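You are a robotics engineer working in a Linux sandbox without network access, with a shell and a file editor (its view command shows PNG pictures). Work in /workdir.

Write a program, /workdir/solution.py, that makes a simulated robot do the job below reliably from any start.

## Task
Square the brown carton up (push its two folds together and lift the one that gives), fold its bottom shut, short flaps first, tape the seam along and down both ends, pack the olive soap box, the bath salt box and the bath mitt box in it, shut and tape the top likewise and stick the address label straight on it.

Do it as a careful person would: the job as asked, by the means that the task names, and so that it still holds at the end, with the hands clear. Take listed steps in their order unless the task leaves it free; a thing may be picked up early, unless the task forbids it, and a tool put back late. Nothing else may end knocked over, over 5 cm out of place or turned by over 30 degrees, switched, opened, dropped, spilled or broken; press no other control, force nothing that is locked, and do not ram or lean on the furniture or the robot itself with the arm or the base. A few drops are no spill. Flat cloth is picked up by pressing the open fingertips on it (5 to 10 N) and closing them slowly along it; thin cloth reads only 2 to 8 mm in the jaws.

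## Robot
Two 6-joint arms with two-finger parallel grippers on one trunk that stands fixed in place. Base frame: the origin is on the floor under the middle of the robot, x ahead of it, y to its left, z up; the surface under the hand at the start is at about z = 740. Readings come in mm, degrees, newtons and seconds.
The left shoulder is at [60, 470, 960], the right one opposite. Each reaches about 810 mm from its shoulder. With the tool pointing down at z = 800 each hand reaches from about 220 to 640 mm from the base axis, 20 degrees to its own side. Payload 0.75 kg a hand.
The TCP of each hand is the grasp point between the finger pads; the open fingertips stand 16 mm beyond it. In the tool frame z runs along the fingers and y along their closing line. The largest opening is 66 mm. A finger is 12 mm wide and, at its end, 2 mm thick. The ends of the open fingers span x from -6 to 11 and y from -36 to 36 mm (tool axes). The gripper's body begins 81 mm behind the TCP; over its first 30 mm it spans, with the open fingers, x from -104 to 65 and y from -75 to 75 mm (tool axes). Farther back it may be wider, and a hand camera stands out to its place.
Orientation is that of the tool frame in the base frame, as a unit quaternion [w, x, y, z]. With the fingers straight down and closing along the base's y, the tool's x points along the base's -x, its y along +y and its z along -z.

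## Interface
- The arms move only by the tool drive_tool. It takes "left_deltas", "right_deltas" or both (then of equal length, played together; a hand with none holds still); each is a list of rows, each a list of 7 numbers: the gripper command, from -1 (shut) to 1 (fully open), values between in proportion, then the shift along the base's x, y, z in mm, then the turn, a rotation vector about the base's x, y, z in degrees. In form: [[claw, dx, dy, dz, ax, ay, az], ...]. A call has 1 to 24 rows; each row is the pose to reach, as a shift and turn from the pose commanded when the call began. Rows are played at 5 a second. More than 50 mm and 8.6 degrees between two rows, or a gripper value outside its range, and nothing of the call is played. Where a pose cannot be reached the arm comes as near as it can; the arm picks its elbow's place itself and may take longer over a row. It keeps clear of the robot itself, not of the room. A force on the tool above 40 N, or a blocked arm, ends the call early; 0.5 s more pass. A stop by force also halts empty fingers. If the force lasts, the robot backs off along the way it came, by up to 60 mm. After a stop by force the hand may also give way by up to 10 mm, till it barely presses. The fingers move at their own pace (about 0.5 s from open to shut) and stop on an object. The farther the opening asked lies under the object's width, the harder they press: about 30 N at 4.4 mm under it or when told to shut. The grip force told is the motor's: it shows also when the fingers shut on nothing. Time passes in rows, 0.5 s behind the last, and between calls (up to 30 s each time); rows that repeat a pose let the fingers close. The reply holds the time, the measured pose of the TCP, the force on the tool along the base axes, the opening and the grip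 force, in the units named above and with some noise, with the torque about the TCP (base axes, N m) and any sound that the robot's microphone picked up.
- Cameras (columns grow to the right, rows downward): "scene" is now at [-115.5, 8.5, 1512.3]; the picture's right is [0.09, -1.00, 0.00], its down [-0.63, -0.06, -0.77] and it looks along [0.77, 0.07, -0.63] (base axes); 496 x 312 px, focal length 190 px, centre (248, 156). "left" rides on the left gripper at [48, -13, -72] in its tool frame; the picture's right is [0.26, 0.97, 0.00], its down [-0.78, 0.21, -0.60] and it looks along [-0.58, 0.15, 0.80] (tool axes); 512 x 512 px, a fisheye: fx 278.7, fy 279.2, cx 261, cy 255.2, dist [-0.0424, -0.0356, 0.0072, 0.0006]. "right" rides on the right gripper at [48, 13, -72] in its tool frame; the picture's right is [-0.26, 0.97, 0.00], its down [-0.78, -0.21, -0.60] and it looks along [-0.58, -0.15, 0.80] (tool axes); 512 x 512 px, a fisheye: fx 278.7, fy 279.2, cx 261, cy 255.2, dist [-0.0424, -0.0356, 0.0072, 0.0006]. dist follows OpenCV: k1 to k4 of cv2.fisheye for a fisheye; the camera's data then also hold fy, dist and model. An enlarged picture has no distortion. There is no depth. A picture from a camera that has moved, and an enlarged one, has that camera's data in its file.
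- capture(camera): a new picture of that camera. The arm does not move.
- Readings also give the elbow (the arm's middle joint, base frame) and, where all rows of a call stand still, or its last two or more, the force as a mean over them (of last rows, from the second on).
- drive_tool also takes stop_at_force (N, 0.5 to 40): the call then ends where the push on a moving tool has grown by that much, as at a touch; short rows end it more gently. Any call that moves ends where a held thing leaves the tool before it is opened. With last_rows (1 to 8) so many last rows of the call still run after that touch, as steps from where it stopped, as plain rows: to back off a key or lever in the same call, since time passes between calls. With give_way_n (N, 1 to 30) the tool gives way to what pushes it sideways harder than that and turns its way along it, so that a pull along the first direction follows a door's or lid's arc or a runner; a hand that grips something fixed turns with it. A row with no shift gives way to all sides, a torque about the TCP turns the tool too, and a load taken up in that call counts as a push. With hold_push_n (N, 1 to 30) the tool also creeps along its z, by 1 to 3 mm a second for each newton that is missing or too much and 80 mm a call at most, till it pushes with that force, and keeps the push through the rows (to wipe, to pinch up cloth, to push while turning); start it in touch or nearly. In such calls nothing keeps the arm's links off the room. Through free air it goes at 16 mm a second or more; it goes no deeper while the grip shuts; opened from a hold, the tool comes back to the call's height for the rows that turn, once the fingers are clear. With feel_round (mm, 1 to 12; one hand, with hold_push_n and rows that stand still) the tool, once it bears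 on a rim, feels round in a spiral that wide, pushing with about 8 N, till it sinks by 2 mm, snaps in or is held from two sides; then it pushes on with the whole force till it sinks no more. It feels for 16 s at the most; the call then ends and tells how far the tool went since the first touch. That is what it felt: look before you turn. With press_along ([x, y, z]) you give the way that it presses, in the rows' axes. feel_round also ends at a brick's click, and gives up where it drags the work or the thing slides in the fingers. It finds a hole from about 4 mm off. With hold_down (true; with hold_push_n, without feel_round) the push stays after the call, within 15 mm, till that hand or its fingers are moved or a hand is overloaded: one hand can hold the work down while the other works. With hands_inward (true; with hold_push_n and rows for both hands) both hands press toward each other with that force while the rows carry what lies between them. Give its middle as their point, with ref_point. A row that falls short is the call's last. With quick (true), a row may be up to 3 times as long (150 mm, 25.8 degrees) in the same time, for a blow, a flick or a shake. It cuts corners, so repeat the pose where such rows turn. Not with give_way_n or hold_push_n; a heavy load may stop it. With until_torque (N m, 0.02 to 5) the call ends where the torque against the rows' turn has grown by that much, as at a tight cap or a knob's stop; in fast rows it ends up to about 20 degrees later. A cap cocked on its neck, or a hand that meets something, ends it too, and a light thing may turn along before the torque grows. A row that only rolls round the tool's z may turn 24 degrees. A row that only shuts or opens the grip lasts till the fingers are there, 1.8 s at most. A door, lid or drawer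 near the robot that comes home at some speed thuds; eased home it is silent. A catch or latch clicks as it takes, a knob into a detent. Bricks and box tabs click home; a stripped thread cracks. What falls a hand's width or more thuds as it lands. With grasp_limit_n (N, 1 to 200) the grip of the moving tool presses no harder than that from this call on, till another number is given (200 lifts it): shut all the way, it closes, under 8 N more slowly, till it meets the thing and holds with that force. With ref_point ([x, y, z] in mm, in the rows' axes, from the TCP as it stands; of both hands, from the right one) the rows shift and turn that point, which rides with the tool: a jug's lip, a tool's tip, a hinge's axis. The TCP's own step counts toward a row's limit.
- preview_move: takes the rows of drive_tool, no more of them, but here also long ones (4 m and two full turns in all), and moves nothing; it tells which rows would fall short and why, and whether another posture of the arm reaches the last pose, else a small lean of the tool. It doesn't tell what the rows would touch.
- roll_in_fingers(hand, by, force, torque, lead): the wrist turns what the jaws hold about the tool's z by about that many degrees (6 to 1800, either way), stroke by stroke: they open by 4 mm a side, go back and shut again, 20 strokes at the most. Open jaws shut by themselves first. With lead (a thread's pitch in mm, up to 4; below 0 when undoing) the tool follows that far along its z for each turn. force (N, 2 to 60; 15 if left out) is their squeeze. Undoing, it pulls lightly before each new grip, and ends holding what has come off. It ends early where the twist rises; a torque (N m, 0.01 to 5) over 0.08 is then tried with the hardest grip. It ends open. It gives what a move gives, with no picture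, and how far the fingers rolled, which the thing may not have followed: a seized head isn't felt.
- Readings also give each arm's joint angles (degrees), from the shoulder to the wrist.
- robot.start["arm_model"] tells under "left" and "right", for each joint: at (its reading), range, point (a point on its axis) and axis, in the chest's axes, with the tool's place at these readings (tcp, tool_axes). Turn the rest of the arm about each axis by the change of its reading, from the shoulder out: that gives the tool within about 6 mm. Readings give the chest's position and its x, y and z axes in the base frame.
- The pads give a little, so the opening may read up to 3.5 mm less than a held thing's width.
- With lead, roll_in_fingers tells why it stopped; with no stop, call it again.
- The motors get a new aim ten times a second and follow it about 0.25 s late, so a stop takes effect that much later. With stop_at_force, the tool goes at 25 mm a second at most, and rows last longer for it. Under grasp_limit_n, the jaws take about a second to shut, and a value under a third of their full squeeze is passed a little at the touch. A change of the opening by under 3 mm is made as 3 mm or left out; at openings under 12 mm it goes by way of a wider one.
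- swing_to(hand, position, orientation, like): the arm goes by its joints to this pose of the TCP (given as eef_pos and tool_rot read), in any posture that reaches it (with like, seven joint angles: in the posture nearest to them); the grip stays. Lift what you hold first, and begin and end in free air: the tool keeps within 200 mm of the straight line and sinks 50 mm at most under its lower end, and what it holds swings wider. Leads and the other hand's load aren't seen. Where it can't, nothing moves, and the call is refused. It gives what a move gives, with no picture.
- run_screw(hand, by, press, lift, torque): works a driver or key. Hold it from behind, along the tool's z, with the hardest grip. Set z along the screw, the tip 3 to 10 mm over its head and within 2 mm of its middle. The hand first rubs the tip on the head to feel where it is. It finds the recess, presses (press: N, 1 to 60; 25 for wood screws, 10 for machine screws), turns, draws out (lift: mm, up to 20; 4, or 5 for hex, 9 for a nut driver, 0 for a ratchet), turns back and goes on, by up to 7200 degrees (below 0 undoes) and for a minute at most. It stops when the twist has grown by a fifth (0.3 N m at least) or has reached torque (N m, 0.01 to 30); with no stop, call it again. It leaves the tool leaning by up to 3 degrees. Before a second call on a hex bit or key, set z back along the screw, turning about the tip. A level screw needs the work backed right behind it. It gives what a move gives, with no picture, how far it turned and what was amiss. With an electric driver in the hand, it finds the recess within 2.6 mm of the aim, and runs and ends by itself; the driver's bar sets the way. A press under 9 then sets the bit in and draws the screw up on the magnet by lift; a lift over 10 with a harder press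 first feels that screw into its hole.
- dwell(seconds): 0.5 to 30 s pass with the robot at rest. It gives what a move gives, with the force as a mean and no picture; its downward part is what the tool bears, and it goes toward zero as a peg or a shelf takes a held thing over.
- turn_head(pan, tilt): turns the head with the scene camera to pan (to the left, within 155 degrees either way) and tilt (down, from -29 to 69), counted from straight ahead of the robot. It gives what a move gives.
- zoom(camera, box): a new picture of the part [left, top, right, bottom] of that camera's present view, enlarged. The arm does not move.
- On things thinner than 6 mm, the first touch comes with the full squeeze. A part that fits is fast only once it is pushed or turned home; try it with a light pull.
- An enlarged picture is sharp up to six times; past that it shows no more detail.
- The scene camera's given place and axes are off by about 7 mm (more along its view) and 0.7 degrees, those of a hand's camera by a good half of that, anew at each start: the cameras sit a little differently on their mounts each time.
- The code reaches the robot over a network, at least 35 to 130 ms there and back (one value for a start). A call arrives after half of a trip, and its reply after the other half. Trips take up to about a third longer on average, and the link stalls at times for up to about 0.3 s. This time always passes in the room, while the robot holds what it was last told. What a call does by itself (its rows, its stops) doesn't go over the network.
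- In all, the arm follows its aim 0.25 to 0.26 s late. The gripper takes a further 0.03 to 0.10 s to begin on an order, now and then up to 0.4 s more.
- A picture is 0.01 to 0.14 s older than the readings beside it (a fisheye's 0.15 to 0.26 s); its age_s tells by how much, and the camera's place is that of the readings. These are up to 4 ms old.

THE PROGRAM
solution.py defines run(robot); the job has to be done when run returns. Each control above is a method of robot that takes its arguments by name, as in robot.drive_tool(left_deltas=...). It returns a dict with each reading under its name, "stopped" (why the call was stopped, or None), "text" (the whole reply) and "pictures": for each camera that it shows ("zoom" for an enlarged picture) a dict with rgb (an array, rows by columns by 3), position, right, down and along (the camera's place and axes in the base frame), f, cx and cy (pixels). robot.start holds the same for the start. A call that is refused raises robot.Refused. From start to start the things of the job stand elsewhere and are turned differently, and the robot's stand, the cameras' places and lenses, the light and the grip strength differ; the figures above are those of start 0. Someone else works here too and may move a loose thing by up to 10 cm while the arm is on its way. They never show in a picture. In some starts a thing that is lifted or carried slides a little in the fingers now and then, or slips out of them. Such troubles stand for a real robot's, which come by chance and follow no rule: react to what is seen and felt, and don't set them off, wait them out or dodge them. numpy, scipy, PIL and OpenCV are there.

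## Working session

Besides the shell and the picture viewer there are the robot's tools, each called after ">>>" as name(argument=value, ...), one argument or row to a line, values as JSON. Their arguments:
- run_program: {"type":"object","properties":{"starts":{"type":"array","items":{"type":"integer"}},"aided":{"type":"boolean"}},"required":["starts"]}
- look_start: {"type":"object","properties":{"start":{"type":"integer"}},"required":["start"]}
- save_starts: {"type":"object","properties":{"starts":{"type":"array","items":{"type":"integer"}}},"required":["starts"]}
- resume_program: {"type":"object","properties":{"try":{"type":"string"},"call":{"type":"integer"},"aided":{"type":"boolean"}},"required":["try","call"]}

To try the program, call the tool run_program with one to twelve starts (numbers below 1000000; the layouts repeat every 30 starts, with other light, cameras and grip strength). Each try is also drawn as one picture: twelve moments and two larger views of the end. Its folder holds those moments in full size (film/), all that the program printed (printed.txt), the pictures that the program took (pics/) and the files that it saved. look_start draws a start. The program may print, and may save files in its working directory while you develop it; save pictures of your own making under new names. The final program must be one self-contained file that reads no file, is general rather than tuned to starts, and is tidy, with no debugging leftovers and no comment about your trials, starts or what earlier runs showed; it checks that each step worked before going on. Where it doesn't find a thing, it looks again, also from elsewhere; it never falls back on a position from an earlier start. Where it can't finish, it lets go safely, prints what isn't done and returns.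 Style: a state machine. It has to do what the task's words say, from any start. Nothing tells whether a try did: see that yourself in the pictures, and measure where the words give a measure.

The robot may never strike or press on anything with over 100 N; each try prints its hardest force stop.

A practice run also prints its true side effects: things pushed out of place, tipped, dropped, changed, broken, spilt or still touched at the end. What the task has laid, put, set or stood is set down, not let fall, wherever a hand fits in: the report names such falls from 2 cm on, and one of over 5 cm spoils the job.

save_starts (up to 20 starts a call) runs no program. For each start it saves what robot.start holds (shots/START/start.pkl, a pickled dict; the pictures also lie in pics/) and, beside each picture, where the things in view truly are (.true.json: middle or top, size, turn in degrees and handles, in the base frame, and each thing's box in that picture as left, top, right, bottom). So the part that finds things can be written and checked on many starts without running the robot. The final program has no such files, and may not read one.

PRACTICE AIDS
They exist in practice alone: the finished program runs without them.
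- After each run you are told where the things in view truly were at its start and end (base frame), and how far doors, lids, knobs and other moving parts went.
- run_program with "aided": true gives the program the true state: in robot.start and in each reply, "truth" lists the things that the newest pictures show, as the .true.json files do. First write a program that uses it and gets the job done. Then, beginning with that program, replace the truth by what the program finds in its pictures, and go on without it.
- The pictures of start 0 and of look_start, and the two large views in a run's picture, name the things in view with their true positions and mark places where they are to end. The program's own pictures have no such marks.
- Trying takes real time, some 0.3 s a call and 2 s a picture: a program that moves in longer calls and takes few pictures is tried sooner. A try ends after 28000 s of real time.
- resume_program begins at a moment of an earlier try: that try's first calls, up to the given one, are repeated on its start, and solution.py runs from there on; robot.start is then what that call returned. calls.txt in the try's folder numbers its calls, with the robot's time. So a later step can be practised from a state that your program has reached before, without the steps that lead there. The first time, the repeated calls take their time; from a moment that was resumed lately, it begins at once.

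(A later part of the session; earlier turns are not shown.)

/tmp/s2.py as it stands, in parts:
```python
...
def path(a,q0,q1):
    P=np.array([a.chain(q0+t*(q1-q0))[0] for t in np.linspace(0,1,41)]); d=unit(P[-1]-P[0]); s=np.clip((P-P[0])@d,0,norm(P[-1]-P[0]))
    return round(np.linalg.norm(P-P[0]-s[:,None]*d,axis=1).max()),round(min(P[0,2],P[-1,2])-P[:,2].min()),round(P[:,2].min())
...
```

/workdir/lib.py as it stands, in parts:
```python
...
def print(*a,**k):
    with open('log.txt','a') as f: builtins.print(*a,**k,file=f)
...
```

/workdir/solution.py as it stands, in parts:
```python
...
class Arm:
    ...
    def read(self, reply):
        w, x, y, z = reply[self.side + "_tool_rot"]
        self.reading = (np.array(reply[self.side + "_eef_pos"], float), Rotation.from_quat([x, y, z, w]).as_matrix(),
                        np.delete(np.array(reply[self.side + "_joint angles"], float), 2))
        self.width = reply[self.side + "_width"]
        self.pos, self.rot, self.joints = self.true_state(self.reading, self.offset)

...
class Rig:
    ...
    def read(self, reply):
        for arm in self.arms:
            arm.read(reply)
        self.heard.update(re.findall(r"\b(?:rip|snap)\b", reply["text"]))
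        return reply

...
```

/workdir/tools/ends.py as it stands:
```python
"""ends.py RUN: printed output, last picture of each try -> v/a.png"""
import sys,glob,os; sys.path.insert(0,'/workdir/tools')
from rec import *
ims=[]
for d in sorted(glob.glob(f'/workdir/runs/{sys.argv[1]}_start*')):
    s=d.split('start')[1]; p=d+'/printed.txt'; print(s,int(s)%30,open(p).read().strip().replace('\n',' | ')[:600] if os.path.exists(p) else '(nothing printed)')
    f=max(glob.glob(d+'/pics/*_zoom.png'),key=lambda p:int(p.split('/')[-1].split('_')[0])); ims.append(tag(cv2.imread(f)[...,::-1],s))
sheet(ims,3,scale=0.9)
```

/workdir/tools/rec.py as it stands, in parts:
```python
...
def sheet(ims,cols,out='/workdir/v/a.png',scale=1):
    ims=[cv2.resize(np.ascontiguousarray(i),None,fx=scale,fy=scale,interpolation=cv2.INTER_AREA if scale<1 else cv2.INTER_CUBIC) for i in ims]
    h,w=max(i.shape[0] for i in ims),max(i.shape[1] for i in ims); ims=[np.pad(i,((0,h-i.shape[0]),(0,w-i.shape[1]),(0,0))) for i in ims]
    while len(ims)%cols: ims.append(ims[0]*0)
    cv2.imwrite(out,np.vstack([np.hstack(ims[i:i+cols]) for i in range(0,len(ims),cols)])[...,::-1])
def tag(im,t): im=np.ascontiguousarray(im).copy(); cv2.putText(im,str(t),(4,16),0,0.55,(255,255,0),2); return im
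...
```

>>> run_program(
  starts=[303009,700333,218689,220037,707609,45760,64975,467787,205912,63600],
)

```text
start 303009: the program ran to its end; ended at 987 s after 589 calls; force stops 0; side effects: none; picture: runs/115_start303009/film.png
truly, at the start (base frame, mm): brown carton middle [454.0, -33.0, 742.0], turned -72.0 degrees; olive soap box middle [493.0, 191.0, 776.0], turned -11.0 degrees; brown carton inside top [414.0, -46.0, 813.0], turned -72.0 degrees; bath salt box middle [547.0, 260.0, 781.0], turned -11.0 degrees; bath mitt box middle [527.0, 343.0, 779.0], turned -11.0 degrees; address label middle [462.0, -558.0, 815.0], turned -67.0 degrees; brown carton back bottom flap middle [417.0, -192.0, 751.0], turned to 0.0 degrees (shut 90.0, open 0.0); brown carton front bottom flap middle [374.0, -59.0, 742.0], turned to 0.0 degrees (shut 90.0, open 0.0); brown carton left bottom flap middle [369.0, -29.0, 748.0], turned to 0.0 degrees (shut 90.0, open 0.0); brown carton left wall middle [445.0, -5.0, 748.0], turned to 2.0 degrees (shut 90.0, open 0.0); brown carton back wall middle [497.0, -167.0, 751.0], turned to 178.0 degrees (shut 90.0, open 0.0); brown carton left top flap middle [521.0, 20.0, 748.0], turned to 0.0 degrees (shut 90.0, open 0.0); gift board middle [527.0, 264.0, 744.0], turned -11.0 degrees; red tape gun middle [433.0, -337.0, 769.0], turned -14.0 degrees; brown carton front top flap middle [534.0, -8.0, 742.0], turned to 0.0 degrees (shut 90.0, open 0.0); brown carton back top flap middle [577.0, -141.0, 751.0], turned to 0.0 degrees (shut 90.0, open 0.0)
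truly, at the end (base frame, mm): brown carton middle [323.0, -46.0, 790.0], turned 151.0 degrees; olive soap box middle [350.0, 7.0, 771.0], turned -119.0 degrees; brown carton inside top [358.0, 16.0, 748.0], turned 151.0 degrees; bath salt box middle [401.0, -31.0, 780.0], turned -120.0 degrees; bath mitt box middle [309.0, 38.0, 778.0], turned -118.0 degrees; address label middle [357.0, -29.0, 840.0], turned -119.0 degrees; label feeder middle [497.0, -543.0, 777.0], turned -67.0 degrees
truly, parts that move: brown carton back bottom flap turns from 90 (shut) to 0 (open) degrees: 0 at the start, -79.8 to 90.4 on the way, 90 at the end; brown carton front bottom flap turns from 90 (shut) to 0 (open) degrees: 0 at the start, -1.3 to 90.8 on the way, 90 at the end; brown carton left bottom flap turns from 90 (shut) to 0 (open) degrees: 0 at the start, 0 to 122.3 on the way, 89.7 at the end; brown carton left wall turns from 90 (shut) to 0 (open) degrees: 2 at the start, 2 to 135 on the way, 90.5 at the end; brown carton back wall turns from 90 (shut) to 0 (open) degrees: 178 at the start, 45 to 178 on the way, 89.5 at the end; brown carton left top flap turns from 90 (shut) to 0 (open) degrees: 0 at the start, -0.4 to 107.4 on the way, 89.9 at the end; brown carton front top flap turns from 90 (shut) to 0 (open) degrees: 0 at the start, -1.6 to 90.8 on the way, 90.2 at the end; brown carton back top flap turns from 90 (shut) to 0 (open) degrees: 0 at the start, -1.8 to 90.4 on the way, 90.3 at the end

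start 700333: the program ran to its end; ended at 986 s after 564 calls; force stops 0; side effects: none; picture: runs/115_start700333/film.png
truly, at the start (base frame, mm): brown carton middle [436.0, 119.0, 742.0], turned -77.0 degrees; olive soap box middle [477.0, 324.0, 776.0], turned -14.0 degrees; brown carton inside top [395.0, 110.0, 813.0], turned -77.0 degrees; bath salt box middle [535.0, 390.0, 781.0], turned -14.0 degrees; bath mitt box middle [521.0, 474.0, 779.0], turned -14.0 degrees; address label middle [424.0, -429.0, 815.0], turned -87.0 degrees; brown carton back bottom flap middle [386.0, -36.0, 751.0], turned to 0.0 degrees (shut 90.0, open 0.0); brown carton back wall middle [468.0, -17.0, 751.0], turned to 178.0 degrees (shut 90.0, open 0.0); brown carton front bottom flap middle [355.0, 100.0, 742.0], turned to 0.0 degrees (shut 90.0, open 0.0); brown carton left bottom flap middle [351.0, 130.0, 748.0], turned to 0.0 degrees (shut 90.0, open 0.0); red tape gun middle [443.0, -224.0, 769.0], turned 3.0 degrees; gift board middle [516.0, 395.0, 744.0], turned -14.0 degrees; brown carton back top flap middle [550.0, 2.0, 751.0], turned to 0.0 degrees (shut 90.0, open 0.0); brown carton left wall middle [429.0, 149.0, 748.0], turned to 2.0 degrees (shut 90.0, open 0.0); brown carton front top flap middle [518.0, 138.0, 742.0], turned to 0.0 degrees (shut 90.0, open 0.0); brown carton left top flap middle [507.0, 167.0, 748.0], turned to 0.0 degrees (shut 90.0, open 0.0)
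truly, at the end (base frame, mm): brown carton middle [332.0, -40.0, 790.0], turned 151.0 degrees; olive soap box middle [357.0, 12.0, 771.0], turned -119.0 degrees; brown carton inside top [366.0, 23.0, 748.0], turned 151.0 degrees; bath salt box middle [407.0, -23.0, 780.0], turned -119.0 degrees; bath mitt box middle [315.0, 43.0, 778.0], turned -119.0 degrees; address label middle [362.0, -15.0, 840.0], turned -120.0 degrees; label feeder middle [462.0, -427.0, 777.0], turned -87.0 degrees
truly, parts that move: brown carton back bottom flap turns from 90 (shut) to 0 (open) degrees: 0 at the start, -105.5 to 90.3 on the way, 90 at the end; brown carton back wall turns from 90 (shut) to 0 (open) degrees: 178 at the start, 45 to 178 on the way, 90.9 at the end; brown carton front bottom flap turns from 90 (shut) to 0 (open) degrees: 0 at the start, -1.8 to 90.6 on the way, 90 at the end; brown carton left bottom flap turns from 90 (shut) to 0 (open) degrees: 0 at the start, 0 to 125.4 on the way, 89.7 at the end; brown carton back top flap turns from 90 (shut) to 0 (open) degrees: 0 at the start, -1.5 to 90.4 on the way, 90.3 at the end; brown carton left wall turns from 90 (shut) to 0 (open) degrees: 2 at the start, 2 to 135 on the way, 89.2 at the end; brown carton front top flap turns from 90 (shut) to 0 (open) degrees: 0 at the start, -0.8 to 90.8 on the way, 90.3 at the end; brown carton left top flap turns from 90 (shut) to 0 (open) degrees: 0 at the start, -2.7 to 106.9 on the way, 90 at the end

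start 218689: the program ran to its end; ended at 1065 s after 593 calls; force stops 0; side effects: none; picture: runs/115_start218689/film.png
truly, at the start (base frame, mm): brown carton middle [433.0, 194.0, 742.0], turned -85.0 degrees; olive soap box middle [508.0, 499.0, 776.0], turned 121.0 degrees; brown carton inside top [392.0, 190.0, 813.0], turned -85.0 degrees; bath salt box middle [420.0, 493.0, 781.0], turned 121.0 degrees; bath mitt box middle [371.0, 423.0, 779.0], turned 121.0 degrees; address label middle [473.0, -387.0, 815.0], turned -96.0 degrees; brown carton back bottom flap middle [362.0, 47.0, 751.0], turned to 0.0 degrees (shut 90.0, open 0.0); brown carton back wall middle [446.0, 54.0, 751.0], turned to 178.0 degrees (shut 90.0, open 0.0); brown carton front bottom flap middle [350.0, 186.0, 742.0], turned to 0.0 degrees (shut 90.0, open 0.0); brown carton left bottom flap middle [351.0, 217.0, 748.0], turned to 0.0 degrees (shut 90.0, open 0.0); brown carton left wall middle [431.0, 224.0, 748.0], turned to 2.0 degrees (shut 90.0, open 0.0); brown carton back top flap middle [529.0, 61.0, 751.0], turned to 0.0 degrees (shut 90.0, open 0.0); brown carton front top flap middle [517.0, 201.0, 742.0], turned to 0.0 degrees (shut 90.0, open 0.0); gift board middle [430.0, 476.0, 744.0], turned 121.0 degrees; brown carton left top flap middle [510.0, 230.0, 748.0], turned to 0.0 degrees (shut 90.0, open 0.0); red tape gun middle [464.0, -230.0, 769.0], turned 2.0 degrees
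truly, at the end (base frame, mm): brown carton middle [324.0, -44.0, 790.0], turned 152.0 degrees; olive soap box middle [350.0, 12.0, 771.0], turned 62.0 degrees; brown carton inside top [358.0, 19.0, 748.0], turned 152.0 degrees; bath salt box middle [403.0, -25.0, 780.0], turned 62.0 degrees; bath mitt box middle [304.0, 38.0, 778.0], turned 63.0 degrees; address label middle [355.0, -20.0, 840.0], turned -119.0 degrees; gift board middle [430.0, 476.0, 744.0], turned 121.0 degrees
truly, parts that move: brown carton back bottom flap turns from 90 (shut) to 0 (open) degrees: 0 at the start, -96.1 to 90.4 on the way, 90 at the end; brown carton back wall turns from 90 (shut) to 0 (open) degrees: 178 at the start, 45 to 178 on the way, 90.9 at the end; brown carton front bottom flap turns from 90 (shut) to 0 (open) degrees: 0 at the start, -1.6 to 90.7 on the way, 90 at the end; brown carton left bottom flap turns from 90 (shut) to 0 (open) degrees: 0 at the start, 0 to 123.3 on the way, 89.7 at the end; brown carton left wall turns from 90 (shut) to 0 (open) degrees: 2 at the start, 2 to 135 on the way, 89.1 at the end; brown carton back top flap turns from 90 (shut) to 0 (open) degrees: 0 at the start, -1.1 to 90.4 on the way, 90.3 at the end; brown carton front top flap turns from 90 (shut) to 0 (open) degrees: 0 at the start, -1.7 to 90.6 on the way, 90.3 at the end; brown carton left top flap turns from 90 (shut) to 0 (open) degrees: 0 at the start, -1.6 to 107.3 on the way, 89.9 at the end

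start 220037: the program ran to its end; ended at 1041 s after 609 calls; force stops 0; side effects: none; picture: runs/115_start220037/film.png
truly, at the start (base frame, mm): brown carton middle [486.0, 79.0, 742.0], turned -92.0 degrees; olive soap box middle [650.0, 329.0, 776.0], turned 40.0 degrees; brown carton inside top [444.0, 80.0, 813.0], turned -92.0 degrees; bath salt box middle [630.0, 415.0, 781.0], turned 40.0 degrees; bath mitt box middle [553.0, 452.0, 779.0], turned 40.0 degrees; address label middle [466.0, -434.0, 815.0], turned -78.0 degrees; brown carton back bottom flap middle [398.0, -58.0, 751.0], turned to 0.0 degrees (shut 90.0, open 0.0); brown carton back wall middle [481.0, -61.0, 751.0], turned to 178.0 degrees (shut 90.0, open 0.0); brown carton front bottom flap middle [402.0, 81.0, 742.0], turned to 0.0 degrees (shut 90.0, open 0.0); brown carton left bottom flap middle [407.0, 111.0, 748.0], turned to 0.0 degrees (shut 90.0, open 0.0); brown carton back top flap middle [565.0, -64.0, 751.0], turned to 0.0 degrees (shut 90.0, open 0.0); brown carton left wall middle [487.0, 109.0, 748.0], turned to 2.0 degrees (shut 90.0, open 0.0); red tape gun middle [496.0, -234.0, 769.0], turned -4.0 degrees; brown carton front top flap middle [569.0, 76.0, 742.0], turned to 0.0 degrees (shut 90.0, open 0.0); brown carton left top flap middle [566.0, 107.0, 748.0], turned to 0.0 degrees (shut 90.0, open 0.0)
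truly, at the end (base frame, mm): brown carton middle [346.0, -56.0, 790.0], turned 151.0 degrees; brown carton inside top [381.0, 7.0, 748.0], turned 151.0 degrees; address label middle [362.0, -21.0, 840.0], turned -119.0 degrees
truly, parts that move: brown carton back bottom flap turns from 90 (shut) to 0 (open) degrees: 0 at the start, -80.8 to 90.4 on the way, 90 at the end; brown carton back wall turns from 90 (shut) to 0 (open) degrees: 178 at the start, 45 to 178 on the way, 90.3 at the end; brown carton front bottom flap turns from 90 (shut) to 0 (open) degrees: 0 at the start, -1.5 to 90.7 on the way, 90 at the end; brown carton left bottom flap turns from 90 (shut) to 0 (open) degrees: 0 at the start, 0 to 123.5 on the way, 89.7 at the end; brown carton back top flap turns from 90 (shut) to 0 (open) degrees: 0 at the start, -1.6 to 90.4 on the way, 90.3 at the end; brown carton left wall turns from 90 (shut) to 0 (open) degrees: 2 at the start, 2 to 135 on the way, 89.7 at the end; brown carton front top flap turns from 90 (shut) to 0 (open) degrees: 0 at the start, -1.7 to 90.7 on the way, 90.3 at the end; brown carton left top flap turns from 90 (shut) to 0 (open) degrees: 0 at the start, 0 to 108 on the way, 89.9 at the end

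start 707609: the program ran to its end; ended at 1076 s after 592 calls; force stops 0; side effects: none; picture: runs/115_start707609/film.png
truly, at the start (base frame, mm): brown carton middle [415.0, 122.0, 742.0], turned -91.0 degrees; olive soap box middle [494.0, 328.0, 776.0], turned 69.0 degrees; brown carton inside top [373.0, 123.0, 813.0], turned -91.0 degrees; bath salt box middle [435.0, 394.0, 781.0], turned 69.0 degrees; bath mitt box middle [350.0, 389.0, 779.0], turned 69.0 degrees; address label middle [449.0, -388.0, 815.0], turned -80.0 degrees; brown carton back bottom flap middle [328.0, -16.0, 751.0], turned to 0.0 degrees (shut 90.0, open 0.0); brown carton back wall middle [412.0, -18.0, 751.0], turned to 178.0 degrees (shut 90.0, open 0.0); brown carton front bottom flap middle [332.0, 124.0, 742.0], turned to 0.0 degrees (shut 90.0, open 0.0); brown carton left bottom flap middle [336.0, 154.0, 748.0], turned to 0.0 degrees (shut 90.0, open 0.0); brown carton back top flap middle [496.0, -20.0, 751.0], turned to 0.0 degrees (shut 90.0, open 0.0); brown carton left wall middle [416.0, 152.0, 748.0], turned to 2.0 degrees (shut 90.0, open 0.0); gift board middle [428.0, 375.0, 744.0], turned 69.0 degrees; brown carton front top flap middle [499.0, 120.0, 742.0], turned to 0.0 degrees (shut 90.0, open 0.0); brown carton left top flap middle [496.0, 150.0, 748.0], turned to 0.0 degrees (shut 90.0, open 0.0); red tape gun middle [427.0, -205.0, 769.0], turned 12.0 degrees
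truly, at the end (base frame, mm): brown carton middle [323.0, -41.0, 790.0], turned 152.0 degrees; olive soap box middle [351.0, 12.0, 771.0], turned -117.0 degrees; brown carton inside top [357.0, 22.0, 748.0], turned 152.0 degrees; bath salt box middle [402.0, -28.0, 780.0], turned -118.0 degrees; bath mitt box middle [306.0, 36.0, 778.0], turned -117.0 degrees; address label middle [354.0, -15.0, 840.0], turned -119.0 degrees
truly, parts that move: brown carton back bottom flap turns from 90 (shut) to 0 (open) degrees: 0 at the start, -108.6 to 90.4 on the way, 90 at the end; brown carton back wall turns from 90 (shut) to 0 (open) degrees: 178 at the start, 45 to 178 on the way, 91 at the end; brown carton front bottom flap turns from 90 (shut) to 0 (open) degrees: 0 at the start, -1.6 to 90.6 on the way, 90 at the end; brown carton left bottom flap turns from 90 (shut) to 0 (open) degrees: 0 at the start, 0 to 121.9 on the way, 89.7 at the end; brown carton back top flap turns from 90 (shut) to 0 (open) degrees: 0 at the start, -1.4 to 90.4 on the way, 90.3 at the end; brown carton left wall turns from 90 (shut) to 0 (open) degrees: 2 at the start, 2 to 135 on the way, 89 at the end; brown carton front top flap turns from 90 (shut) to 0 (open) degrees: 0 at the start, -1.8 to 90.8 on the way, 90.3 at the end; brown carton left top flap turns from 90 (shut) to 0 (open) degrees: 0 at the start, -2.6 to 107.5 on the way, 89.9 at the end

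start 45760: the program ran to its end; ended at 1025 s after 583 calls; force stops 1, the hardest at 40 N; side effects: none; picture: runs/115_start45760/film.png
truly, at the start (base frame, mm): brown carton middle [433.0, 193.0, 742.0], turned -76.0 degrees; olive soap box middle [400.0, 567.0, 776.0], turned -103.0 degrees; brown carton inside top [392.0, 183.0, 813.0], turned -76.0 degrees; bath salt box middle [467.0, 511.0, 781.0], turned -103.0 degrees; bath mitt box middle [551.0, 527.0, 779.0], turned -103.0 degrees; address label middle [432.0, -325.0, 815.0], turned -81.0 degrees; brown carton back bottom flap middle [385.0, 37.0, 751.0], turned to 0.0 degrees (shut 90.0, open 0.0); brown carton front bottom flap middle [352.0, 173.0, 742.0], turned to 0.0 degrees (shut 90.0, open 0.0); brown carton back wall middle [467.0, 57.0, 751.0], turned to 178.0 degrees (shut 90.0, open 0.0); brown carton left bottom flap middle [348.0, 203.0, 748.0], turned to 0.0 degrees (shut 90.0, open 0.0); gift board middle [471.0, 530.0, 744.0], turned -103.0 degrees; red tape gun middle [425.0, -163.0, 769.0], turned -2.0 degrees; brown carton left wall middle [426.0, 222.0, 748.0], turned to 2.0 degrees (shut 90.0, open 0.0); brown carton back top flap middle [548.0, 77.0, 751.0], turned to 0.0 degrees (shut 90.0, open 0.0); brown carton left top flap middle [504.0, 241.0, 748.0], turned to 0.0 degrees (shut 90.0, open 0.0); label feeder middle [470.0, -319.0, 777.0], turned -81.0 degrees
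truly, at the end (base frame, mm): brown carton middle [326.0, -29.0, 790.0], turned 153.0 degrees; olive soap box middle [352.0, 25.0, 771.0], turned 63.0 degrees; brown carton inside top [358.0, 36.0, 748.0], turned 153.0 degrees; bath salt box middle [408.0, -11.0, 780.0], turned 64.0 degrees; bath mitt box middle [308.0, 57.0, 778.0], turned 64.0 degrees; address label middle [357.0, -8.0, 840.0], turned -119.0 degrees; gift board middle [471.0, 530.0, 744.0], turned -103.0 degrees
truly, parts that move: brown carton back bottom flap turns from 90 (shut) to 0 (open) degrees: 0 at the start, -73.6 to 90.4 on the way, 90 at the end; brown carton front bottom flap turns from 90 (shut) to 0 (open) degrees: 0 at the start, -1.6 to 90.5 on the way, 90 at the end; brown carton back wall turns from 90 (shut) to 0 (open) degrees: 178 at the start, 45 to 178 on the way, 90.6 at the end; brown carton left bottom flap turns from 90 (shut) to 0 (open) degrees: 0 at the start, 0 to 123.8 on the way, 89.7 at the end; brown carton left wall turns from 90 (shut) to 0 (open) degrees: 2 at the start, 2 to 135 on the way, 89.4 at the end; brown carton back top flap turns from 90 (shut) to 0 (open) degrees: 0 at the start, -1.6 to 90.4 on the way, 90.3 at the end; brown carton left top flap turns from 90 (shut) to 0 (open) degrees: 0 at the start, -2.8 to 108 on the way, 89.9 at the end; brown carton front top flap turns from 90 (shut) to 0 (open) degrees: 0 at the start, -1 to 90.8 on the way, 90.3 at the end

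start 64975: the program ran to its end; ended at 983 s after 559 calls; force stops 0; side effects: none; picture: runs/115_start64975/film.png
truly, at the start (base frame, mm): olive soap box middle [429.0, 220.0, 776.0], turned -54.0 degrees; brown carton inside top [424.0, -21.0, 813.0], turned -113.0 degrees; bath salt box middle [515.0, 233.0, 781.0], turned -54.0 degrees; bath mitt box middle [558.0, 308.0, 779.0], turned -54.0 degrees; address label middle [522.0, -546.0, 815.0], turned -88.0 degrees; brown carton back bottom flap middle [330.0, -133.0, 751.0], turned to 0.0 degrees (shut 90.0, open 0.0); brown carton back wall middle [407.0, -167.0, 751.0], turned to 178.0 degrees (shut 90.0, open 0.0); brown carton front bottom flap middle [386.0, -5.0, 742.0], turned to 0.0 degrees (shut 90.0, open 0.0); brown carton left bottom flap middle [401.0, 21.0, 748.0], turned to 0.0 degrees (shut 90.0, open 0.0); brown carton back top flap middle [484.0, -200.0, 751.0], turned to 0.0 degrees (shut 90.0, open 0.0); brown carton left wall middle [475.0, -10.0, 748.0], turned to 2.0 degrees (shut 90.0, open 0.0); brown carton front top flap middle [540.0, -71.0, 742.0], turned to 0.0 degrees (shut 90.0, open 0.0); brown carton left top flap middle [548.0, -42.0, 748.0], turned to 0.0 degrees (shut 90.0, open 0.0); gift board middle [504.0, 249.0, 744.0], turned -54.0 degrees; red tape gun middle [538.0, -379.0, 769.0], turned -3.0 degrees
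truly, at the end (base frame, mm): brown carton middle [349.0, -69.0, 790.0], turned 150.0 degrees; olive soap box middle [378.0, -22.0, 771.0], turned -120.0 degrees; brown carton inside top [385.0, -6.0, 748.0], turned 150.0 degrees; bath salt box middle [433.0, -66.0, 780.0], turned -120.0 degrees; bath mitt box middle [338.0, 11.0, 778.0], turned -117.0 degrees; address label middle [356.0, -33.0, 840.0], turned -120.0 degrees
truly, parts that move: brown carton back bottom flap turns from 90 (shut) to 0 (open) degrees: 0 at the start, -81.7 to 90.4 on the way, 90 at the end; brown carton back wall turns from 90 (shut) to 0 (open) degrees: 178 at the start, 45 to 178 on the way, 89.9 at the end; brown carton front bottom flap turns from 90 (shut) to 0 (open) degrees: 0 at the start, -1.5 to 90.8 on the way, 90 at the end; brown carton left bottom flap turns from 90 (shut) to 0 (open) degrees: 0 at the start, 0 to 122.4 on the way, 89.7 at the end; brown carton back top flap turns from 90 (shut) to 0 (open) degrees: 0 at the start, -1.5 to 90.4 on the way, 90.3 at the end; brown carton left wall turns from 90 (shut) to 0 (open) degrees: 2 at the start, 2 to 135 on the way, 90.1 at the end; brown carton front top flap turns from 90 (shut) to 0 (open) degrees: 0 at the start, -2 to 90.9 on the way, 90.3 at the end; brown carton left top flap turns from 90 (shut) to 0 (open) degrees: 0 at the start, 0 to 108.4 on the way, 89.9 at the end

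start 467787: the program ran to its end; ended at 1037 s after 571 calls; force stops 0; side effects: none; picture: runs/115_start467787/film.png
truly, at the start (base frame, mm): brown carton middle [497.0, 167.0, 742.0], turned -85.0 degrees; olive soap box middle [502.0, 553.0, 776.0], turned 170.0 degrees; brown carton inside top [455.0, 164.0, 813.0], turned -85.0 degrees; bath salt box middle [450.0, 483.0, 781.0], turned 170.0 degrees; bath mitt box middle [471.0, 401.0, 779.0], turned 170.0 degrees; address label middle [506.0, -309.0, 815.0], turned -102.0 degrees; brown carton back bottom flap middle [425.0, 21.0, 751.0], turned to 0.0 degrees (shut 90.0, open 0.0); brown carton back wall middle [509.0, 28.0, 751.0], turned to 178.0 degrees (shut 90.0, open 0.0); brown carton front bottom flap middle [414.0, 160.0, 742.0], turned to 0.0 degrees (shut 90.0, open 0.0); brown carton left bottom flap middle [415.0, 191.0, 748.0], turned to 0.0 degrees (shut 90.0, open 0.0); gift board middle [469.0, 480.0, 744.0], turned 170.0 degrees; red tape gun middle [512.0, -141.0, 769.0], turned 10.0 degrees; brown carton left wall middle [495.0, 197.0, 748.0], turned to 2.0 degrees (shut 90.0, open 0.0); brown carton back top flap middle [592.0, 35.0, 751.0], turned to 0.0 degrees (shut 90.0, open 0.0); brown carton front top flap middle [581.0, 174.0, 742.0], turned to 0.0 degrees (shut 90.0, open 0.0); brown carton left top flap middle [574.0, 204.0, 748.0], turned to 0.0 degrees (shut 90.0, open 0.0)
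truly, at the end (base frame, mm): brown carton middle [358.0, -16.0, 790.0], turned 154.0 degrees; olive soap box middle [385.0, 38.0, 771.0], turned 63.0 degrees; brown carton inside top [389.0, 49.0, 748.0], turned 154.0 degrees; bath salt box middle [437.0, -1.0, 780.0], turned 63.0 degrees; bath mitt box middle [337.0, 67.0, 778.0], turned 63.0 degrees; address label middle [362.0, 20.0, 840.0], turned -117.0 degrees; gift board middle [469.0, 480.0, 744.0], turned 170.0 degrees
truly, parts that move: brown carton back bottom flap turns from 90 (shut) to 0 (open) degrees: 0 at the start, -79.6 to 90.4 on the way, 90 at the end; brown carton back wall turns from 90 (shut) to 0 (open) degrees: 178 at the start, 45 to 178 on the way, 91 at the end; brown carton front bottom flap turns from 90 (shut) to 0 (open) degrees: 0 at the start, -1.4 to 90.7 on the way, 90 at the end; brown carton left bottom flap turns from 90 (shut) to 0 (open) degrees: 0 at the start, 0 to 121 on the way, 89.7 at the end; brown carton left wall turns from 90 (shut) to 0 (open) degrees: 2 at the start, 2 to 135 on the way, 89 at the end; brown carton back top flap turns from 90 (shut) to 0 (open) degrees: 0 at the start, -1.1 to 90.4 on the way, 90.3 at the end; brown carton front top flap turns from 90 (shut) to 0 (open) degrees: 0 at the start, -1.7 to 90.7 on the way, 90.3 at the end; brown carton left top flap turns from 90 (shut) to 0 (open) degrees: 0 at the start, -2.2 to 102.8 on the way, 89.9 at the end

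start 205912: the program ran to its end; ended at 1013 s after 581 calls; force stops 0; side effects: none; picture: runs/115_start205912/film.png
truly, at the start (base frame, mm): brown carton middle [403.0, 146.0, 742.0], turned -94.0 degrees; olive soap box middle [463.0, 521.0, 776.0], turned -180.0 degrees; brown carton inside top [361.0, 149.0, 813.0], turned -94.0 degrees; bath salt box middle [423.0, 443.0, 781.0], turned -180.0 degrees; bath mitt box middle [458.0, 365.0, 779.0], turned -180.0 degrees; address label middle [365.0, -369.0, 815.0], turned -95.0 degrees; brown carton back bottom flap middle [310.0, 13.0, 751.0], turned to 0.0 degrees (shut 90.0, open 0.0); brown carton back wall middle [393.0, 7.0, 751.0], turned to 178.0 degrees (shut 90.0, open 0.0); brown carton front bottom flap middle [320.0, 152.0, 742.0], turned to 0.0 degrees (shut 90.0, open 0.0); brown carton left bottom flap middle [326.0, 182.0, 748.0], turned to 0.0 degrees (shut 90.0, open 0.0); brown carton left wall middle [405.0, 176.0, 748.0], turned to 2.0 degrees (shut 90.0, open 0.0); brown carton back top flap middle [477.0, 1.0, 751.0], turned to 0.0 degrees (shut 90.0, open 0.0); brown carton front top flap middle [487.0, 140.0, 742.0], turned to 0.0 degrees (shut 90.0, open 0.0); brown carton left top flap middle [485.0, 170.0, 748.0], turned to 0.0 degrees (shut 90.0, open 0.0); red tape gun middle [445.0, -190.0, 769.0], turned 8.0 degrees; gift board middle [443.0, 443.0, 744.0], turned -180.0 degrees
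truly, at the end (base frame, mm): brown carton middle [327.0, -39.0, 790.0], turned 152.0 degrees; olive soap box middle [354.0, 16.0, 771.0], turned 63.0 degrees; brown carton inside top [360.0, 25.0, 748.0], turned 152.0 degrees; bath salt box middle [407.0, -21.0, 780.0], turned 63.0 degrees; bath mitt box middle [312.0, 41.0, 778.0], turned 63.0 degrees; address label middle [363.0, -18.0, 840.0], turned -119.0 degrees
truly, parts that move: brown carton back bottom flap turns from 90 (shut) to 0 (open) degrees: 0 at the start, -72.6 to 90.4 on the way, 90 at the end; brown carton back wall turns from 90 (shut) to 0 (open) degrees: 178 at the start, 45 to 178 on the way, 90.6 at the end; brown carton front bottom flap turns from 90 (shut) to 0 (open) degrees: 0 at the start, -0.1 to 90.6 on the way, 90 at the end; brown carton left bottom flap turns from 90 (shut) to 0 (open) degrees: 0 at the start, 0 to 132 on the way, 89.7 at the end; brown carton left wall turns from 90 (shut) to 0 (open) degrees: 2 at the start, 2 to 135 on the way, 89.4 at the end; brown carton back top flap turns from 90 (shut) to 0 (open) degrees: 0 at the start, -1.6 to 90.4 on the way, 90.3 at the end; brown carton front top flap turns from 90 (shut) to 0 (open) degrees: 0 at the start, -1.6 to 90.9 on the way, 90.3 at the end; brown carton left top flap turns from 90 (shut) to 0 (open) degrees: 0 at the start, -2.1 to 107.9 on the way, 89.9 at the end

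start 63600: the program ran to its end; ended at 1035 s after 561 calls; force stops 0; side effects: none; picture: runs/115_start63600/film.png
truly, at the start (base frame, mm): olive soap box middle [541.0, 544.0, 776.0], turned 111.0 degrees; brown carton inside top [352.0, 247.0, 813.0], turned -69.0 degrees; bath salt box middle [454.0, 553.0, 781.0], turned 111.0 degrees; bath mitt box middle [394.0, 492.0, 779.0], turned 111.0 degrees; address label middle [409.0, -316.0, 815.0], turned -117.0 degrees; brown carton back bottom flap middle [362.0, 101.0, 751.0], turned to 0.0 degrees (shut 90.0, open 0.0); brown carton back wall middle [441.0, 131.0, 751.0], turned to 178.0 degrees (shut 90.0, open 0.0); brown carton left bottom flap middle [305.0, 261.0, 748.0], turned to 0.0 degrees (shut 90.0, open 0.0); brown carton left wall middle [380.0, 290.0, 748.0], turned to 2.0 degrees (shut 90.0, open 0.0); brown carton front bottom flap middle [313.0, 232.0, 742.0], turned to 0.0 degrees (shut 90.0, open 0.0); brown carton left top flap middle [455.0, 318.0, 748.0], turned to 0.0 degrees (shut 90.0, open 0.0); red tape gun middle [424.0, -161.0, 769.0], turned 1.0 degrees; brown carton back top flap middle [519.0, 161.0, 751.0], turned to 0.0 degrees (shut 90.0, open 0.0); gift board middle [461.0, 534.0, 744.0], turned 111.0 degrees; label feeder middle [443.0, -334.0, 777.0], turned -117.0 degrees
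truly, at the end (base frame, mm): brown carton middle [331.0, -29.0, 790.0], turned 153.0 degrees; olive soap box middle [355.0, 23.0, 771.0], turned 65.0 degrees; brown carton inside top [363.0, 35.0, 748.0], turned 153.0 degrees; bath salt box middle [408.0, -11.0, 780.0], turned 66.0 degrees; bath mitt box middle [313.0, 51.0, 778.0], turned 65.0 degrees; address label middle [363.0, -4.0, 840.0], turned -118.0 degrees; gift board middle [461.0, 534.0, 744.0], turned 111.0 degrees
truly, parts that move: brown carton back bottom flap turns from 90 (shut) to 0 (open) degrees: 0 at the start, -80 to 90.4 on the way, 90 at the end; brown carton back wall turns from 90 (shut) to 0 (open) degrees: 178 at the start, 45 to 178 on the way, 91.2 at the end; brown carton left bottom flap turns from 90 (shut) to 0 (open) degrees: 0 at the start, 0 to 126.9 on the way, 89.7 at the end; brown carton left wall turns from 90 (shut) to 0 (open) degrees: 2 at the start, 2 to 135 on the way, 88.8 at the end; brown carton front bottom flap turns from 90 (shut) to 0 (open) degrees: 0 at the start, -1.5 to 90.6 on the way, 90 at the end; brown carton left top flap turns from 90 (shut) to 0 (open) degrees: 0 at the start, -2.3 to 106.9 on the way, 89.9 at the end; brown carton back top flap turns from 90 (shut) to 0 (open) degrees: 0 at the start, -0.9 to 90.4 on the way, 90.3 at the end; brown carton front top flap turns from 90 (shut) to 0 (open) degrees: 0 at the start, -1.3 to 90.8 on the way, 90.3 at the end
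```

```bash
cd /workdir; cmp solution.py v/solution_113.py && cmp solution.py runs/115_start220037/solution.py && echo same; python3 tools/ends.py 115 | cut -c1-200; ls runs/115_start220037/pics | grep png | tail -50 | tr '\n' ' '
```

```text
same
205912 22 
218689 19 
220037 17 
303009 9 
45760 10 
467787 27 
63600 0 
64975 25 
700333 13 
707609 29 
410_zoom.png 411_zoom.png 422_zoom.png 423_zoom.png 443_zoom.png 444_zoom.png 445_zoom.png 448_zoom.png 449_zoom.png 457_zoom.png 458_zoom.png 475_zoom.png 476_zoom.png 477_zoom.png 480_zoom.png 481_zoom.png 488_zoom.png 489_zoom.png 506_zoom.png 509_zoom.png 513_zoom.png 517_zoom.png 522_zoom.png 536_zoom.png 548_zoom.png 549_zoom.png 550_zoom.png 554_zoom.png 561_zoom.png 564_zoom.png 566_zoom.png 573_zoom.png 576_zoom.png 591_zoom.png 592_zoom.png 608_zoom.png 621_zoom.png 622_zoom.png 623_zoom.png 624_zoom.png 627_zoom.png 632_zoom.png 633_zoom.png 641_zoom.png 653_zoom.png 654_zoom.png 655_zoom.png 662_zoom.png 663_zoom.png 664_zoom.png 
```

View /workdir/v/a.png

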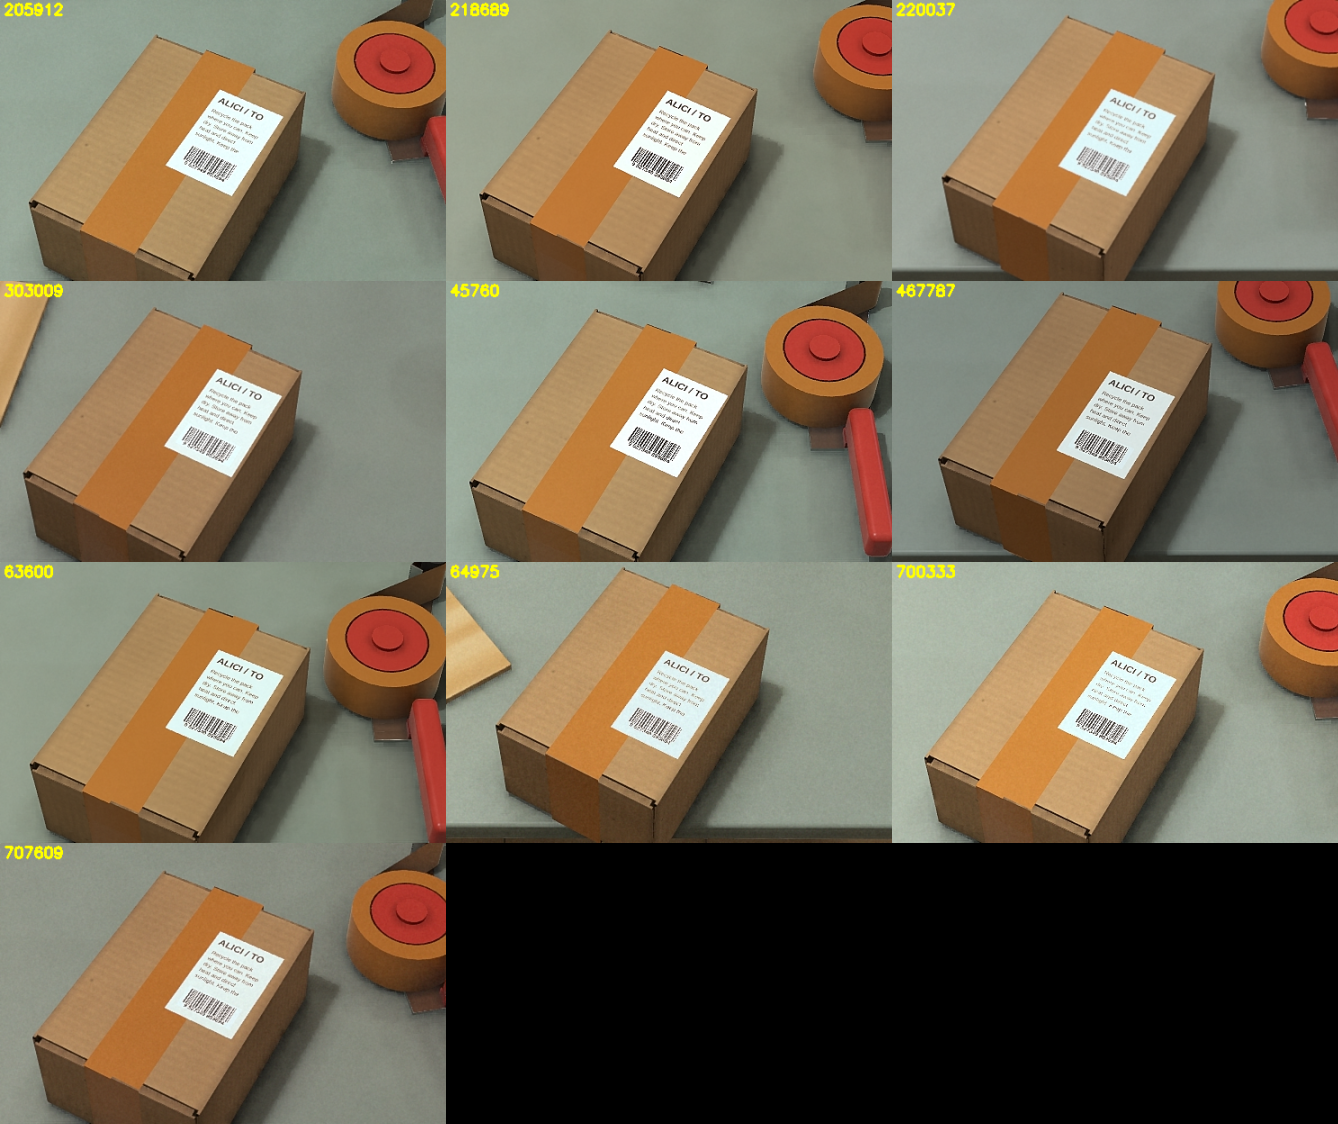

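View /workdir/runs/115_start220037/film.png

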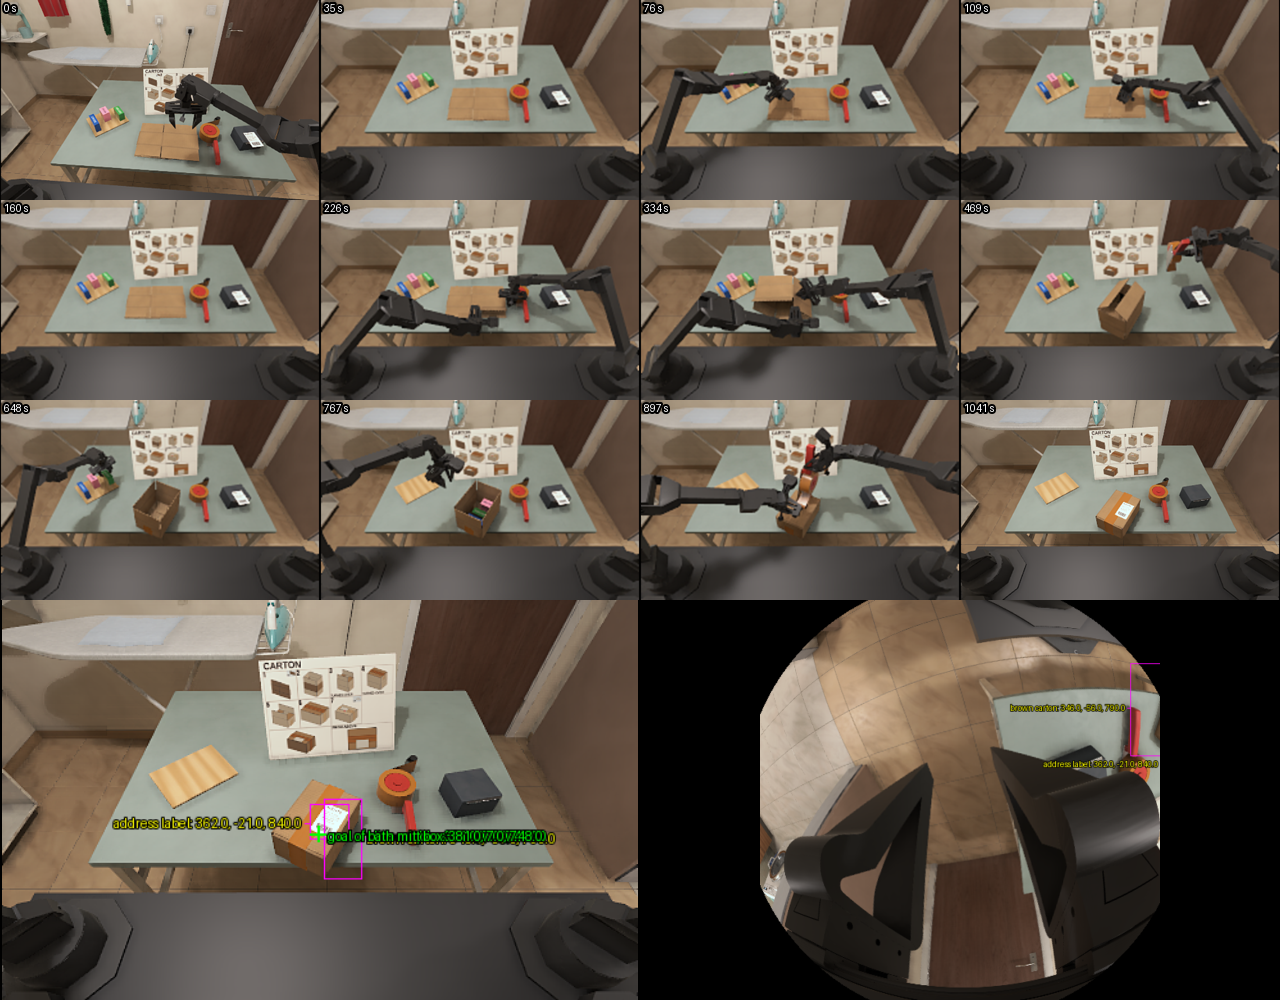

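```bash
cd /workdir && python3 - <<'E'
import sys; sys.path.insert(0,'tools')
from rec import *
d='runs/115_start220037/pics/'
sheet([tag(cv2.imread(d+f'{n}_zoom.png')[...,::-1],str(n)) for n in (475,506,509)],3,scale=0.9)
E
echo "--imports"; grep -n -E "^(import|from) " solution.py; echo "--prints"; grep -n "print(" solution.py; echo "--files/truth/debug"; grep -n -i -E "open\(|imwrite|imread|pickle|\"truth\"|np\.(load|save)|sys\.|os\.|note\(|debug|todo|trial|aided|\brun [0-9]|start [0-9]|layout" solution.py; echo "--comments"; grep -n "#" solution.py; echo "--loop"; grep -n "def work\|def run\|def step" solution.py; sed -n '1388,1425p' solution.py; tail -8 solution.py; python3 -c "import ast;ast.parse(open('solution.py').read());print('parses')"
```

```text
--imports
5:import itertools
6:import math
7:import re
8:from collections import Counter
9:from contextlib import suppress
10:from dataclasses import dataclass, field, replace
11:from functools import cached_property
13:import cv2
14:import numpy as np
15:from scipy.optimize import least_squares
16:from scipy.spatial.transform import Rotation
--prints
1401:            print(f"{state.replace('_', ' ')}: {trouble}")
1459:        print("Not done: " + ", ".join(self.doubtful + self.to_do))
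--files/truth/debug
414:            stopped = self.read(self.robot.swing_to(hand=arm.side, position=pos.tolist(), orientation=[w, x, y, z],
973:                for trial in (best + move, best - move) if move is not None else (2 * best - origin,):
974:                    value = score(trial)
976:                        best, top = trial, value
--comments
18:# ---------------------------------------------------------------- geometry
98:# ---------------------------------------------------------------- arms
525:# ---------------------------------------------------------------- the things
818:# ---------------------------------------------------------------- pictures
1083:# ---------------------------------------------------------------- the eye
1089:# The brown side plate of the tape gun passes for tape, and makes the gun seem turned toward it.
1143:    # ------------------------------------------------------------ calibration
1184:    # ------------------------------------------------------------ things
1316:# ---------------------------------------------------------------- the job
1319:# Fingertips, azimuth, tilt and roll of the right hand and the way that its wrist is bent; the left one mirrors them.
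1333:# Pressed on a wall, the gun gives toward the far flap by about so much.
1335:# Where its handle pries the jaws apart by these millimetres, the gun has turned by these degrees; for each, its roller runs so far ahead.
1416:    # ------------------------------------------------------------ when something goes wrong
1516:    # ------------------------------------------------------------ moves that several states use
1563:    # ------------------------------------------------------------ squaring up
1812:    # ------------------------------------------------------------ shutting
1995:    # ------------------------------------------------------------ taping
2228:    # ------------------------------------------------------------ packing
2424:    # ------------------------------------------------------------ labelling
--loop
1392:    def step(self):
2465:        def works(plan):
2543:def run(robot):
        self.roller_trim = np.zeros(3)
        self.tries = Counter()
        self.state = self.review = "calibrate"

    def step(self):
        state = self.state
        self.tries[state, len(self.to_do)] += 1
        try:
            if self.attempt > MOST_TRIES.get(state, 4):
                self.state = "give_up"
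            else:
                self.state = getattr(self, state)()
        except (Trouble, self.rig.robot.Refused) as trouble:
            print(f"{state.replace('_', ' ')}: {trouble}")
            self.state = None if state == "give_up" else "recover"

    @property
    def attempt(self):
        return self.tries[self.state, len(self.to_do)]

    @property
    def boxes_left(self):
        return [kind for kind in BOXES if f"pack the {kind.name}" in self.to_do]

    def tick(self, task):
        if task in self.to_do:
            self.to_do.remove(task)

    # ------------------------------------------------------------ when something goes wrong

    def let_go(self):
        """Put down what is held, and take both hands out of the way."""
        rig, (held, arms) = self.rig, self.held or (None, ())
        if held == "gun" and self.right.width > 10:
            with suppress(Trouble):
                self.clear_gun()
            self.lay_gun_down()
        elif held == "label":
            self.tick("stick the label on")
        return "give_up" if self.doubtful + self.to_do else None


def run(robot):
    job = Job(robot)
    while job.state:
        job.step()
parses
```

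View /workdir/v/a.png

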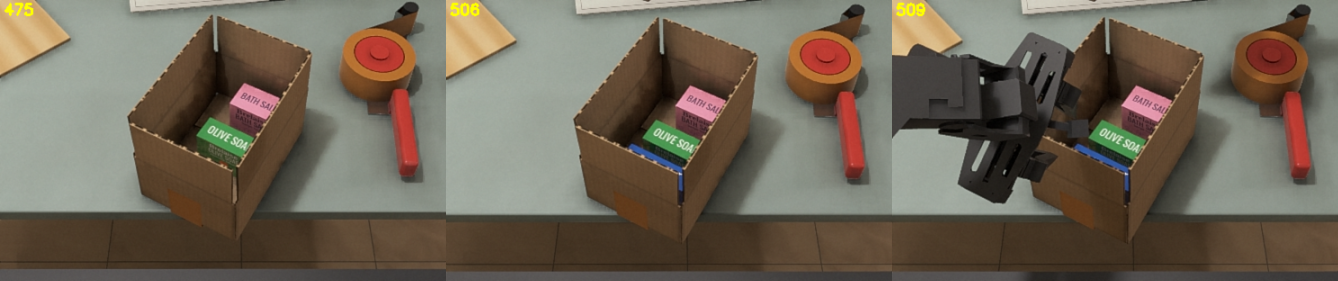

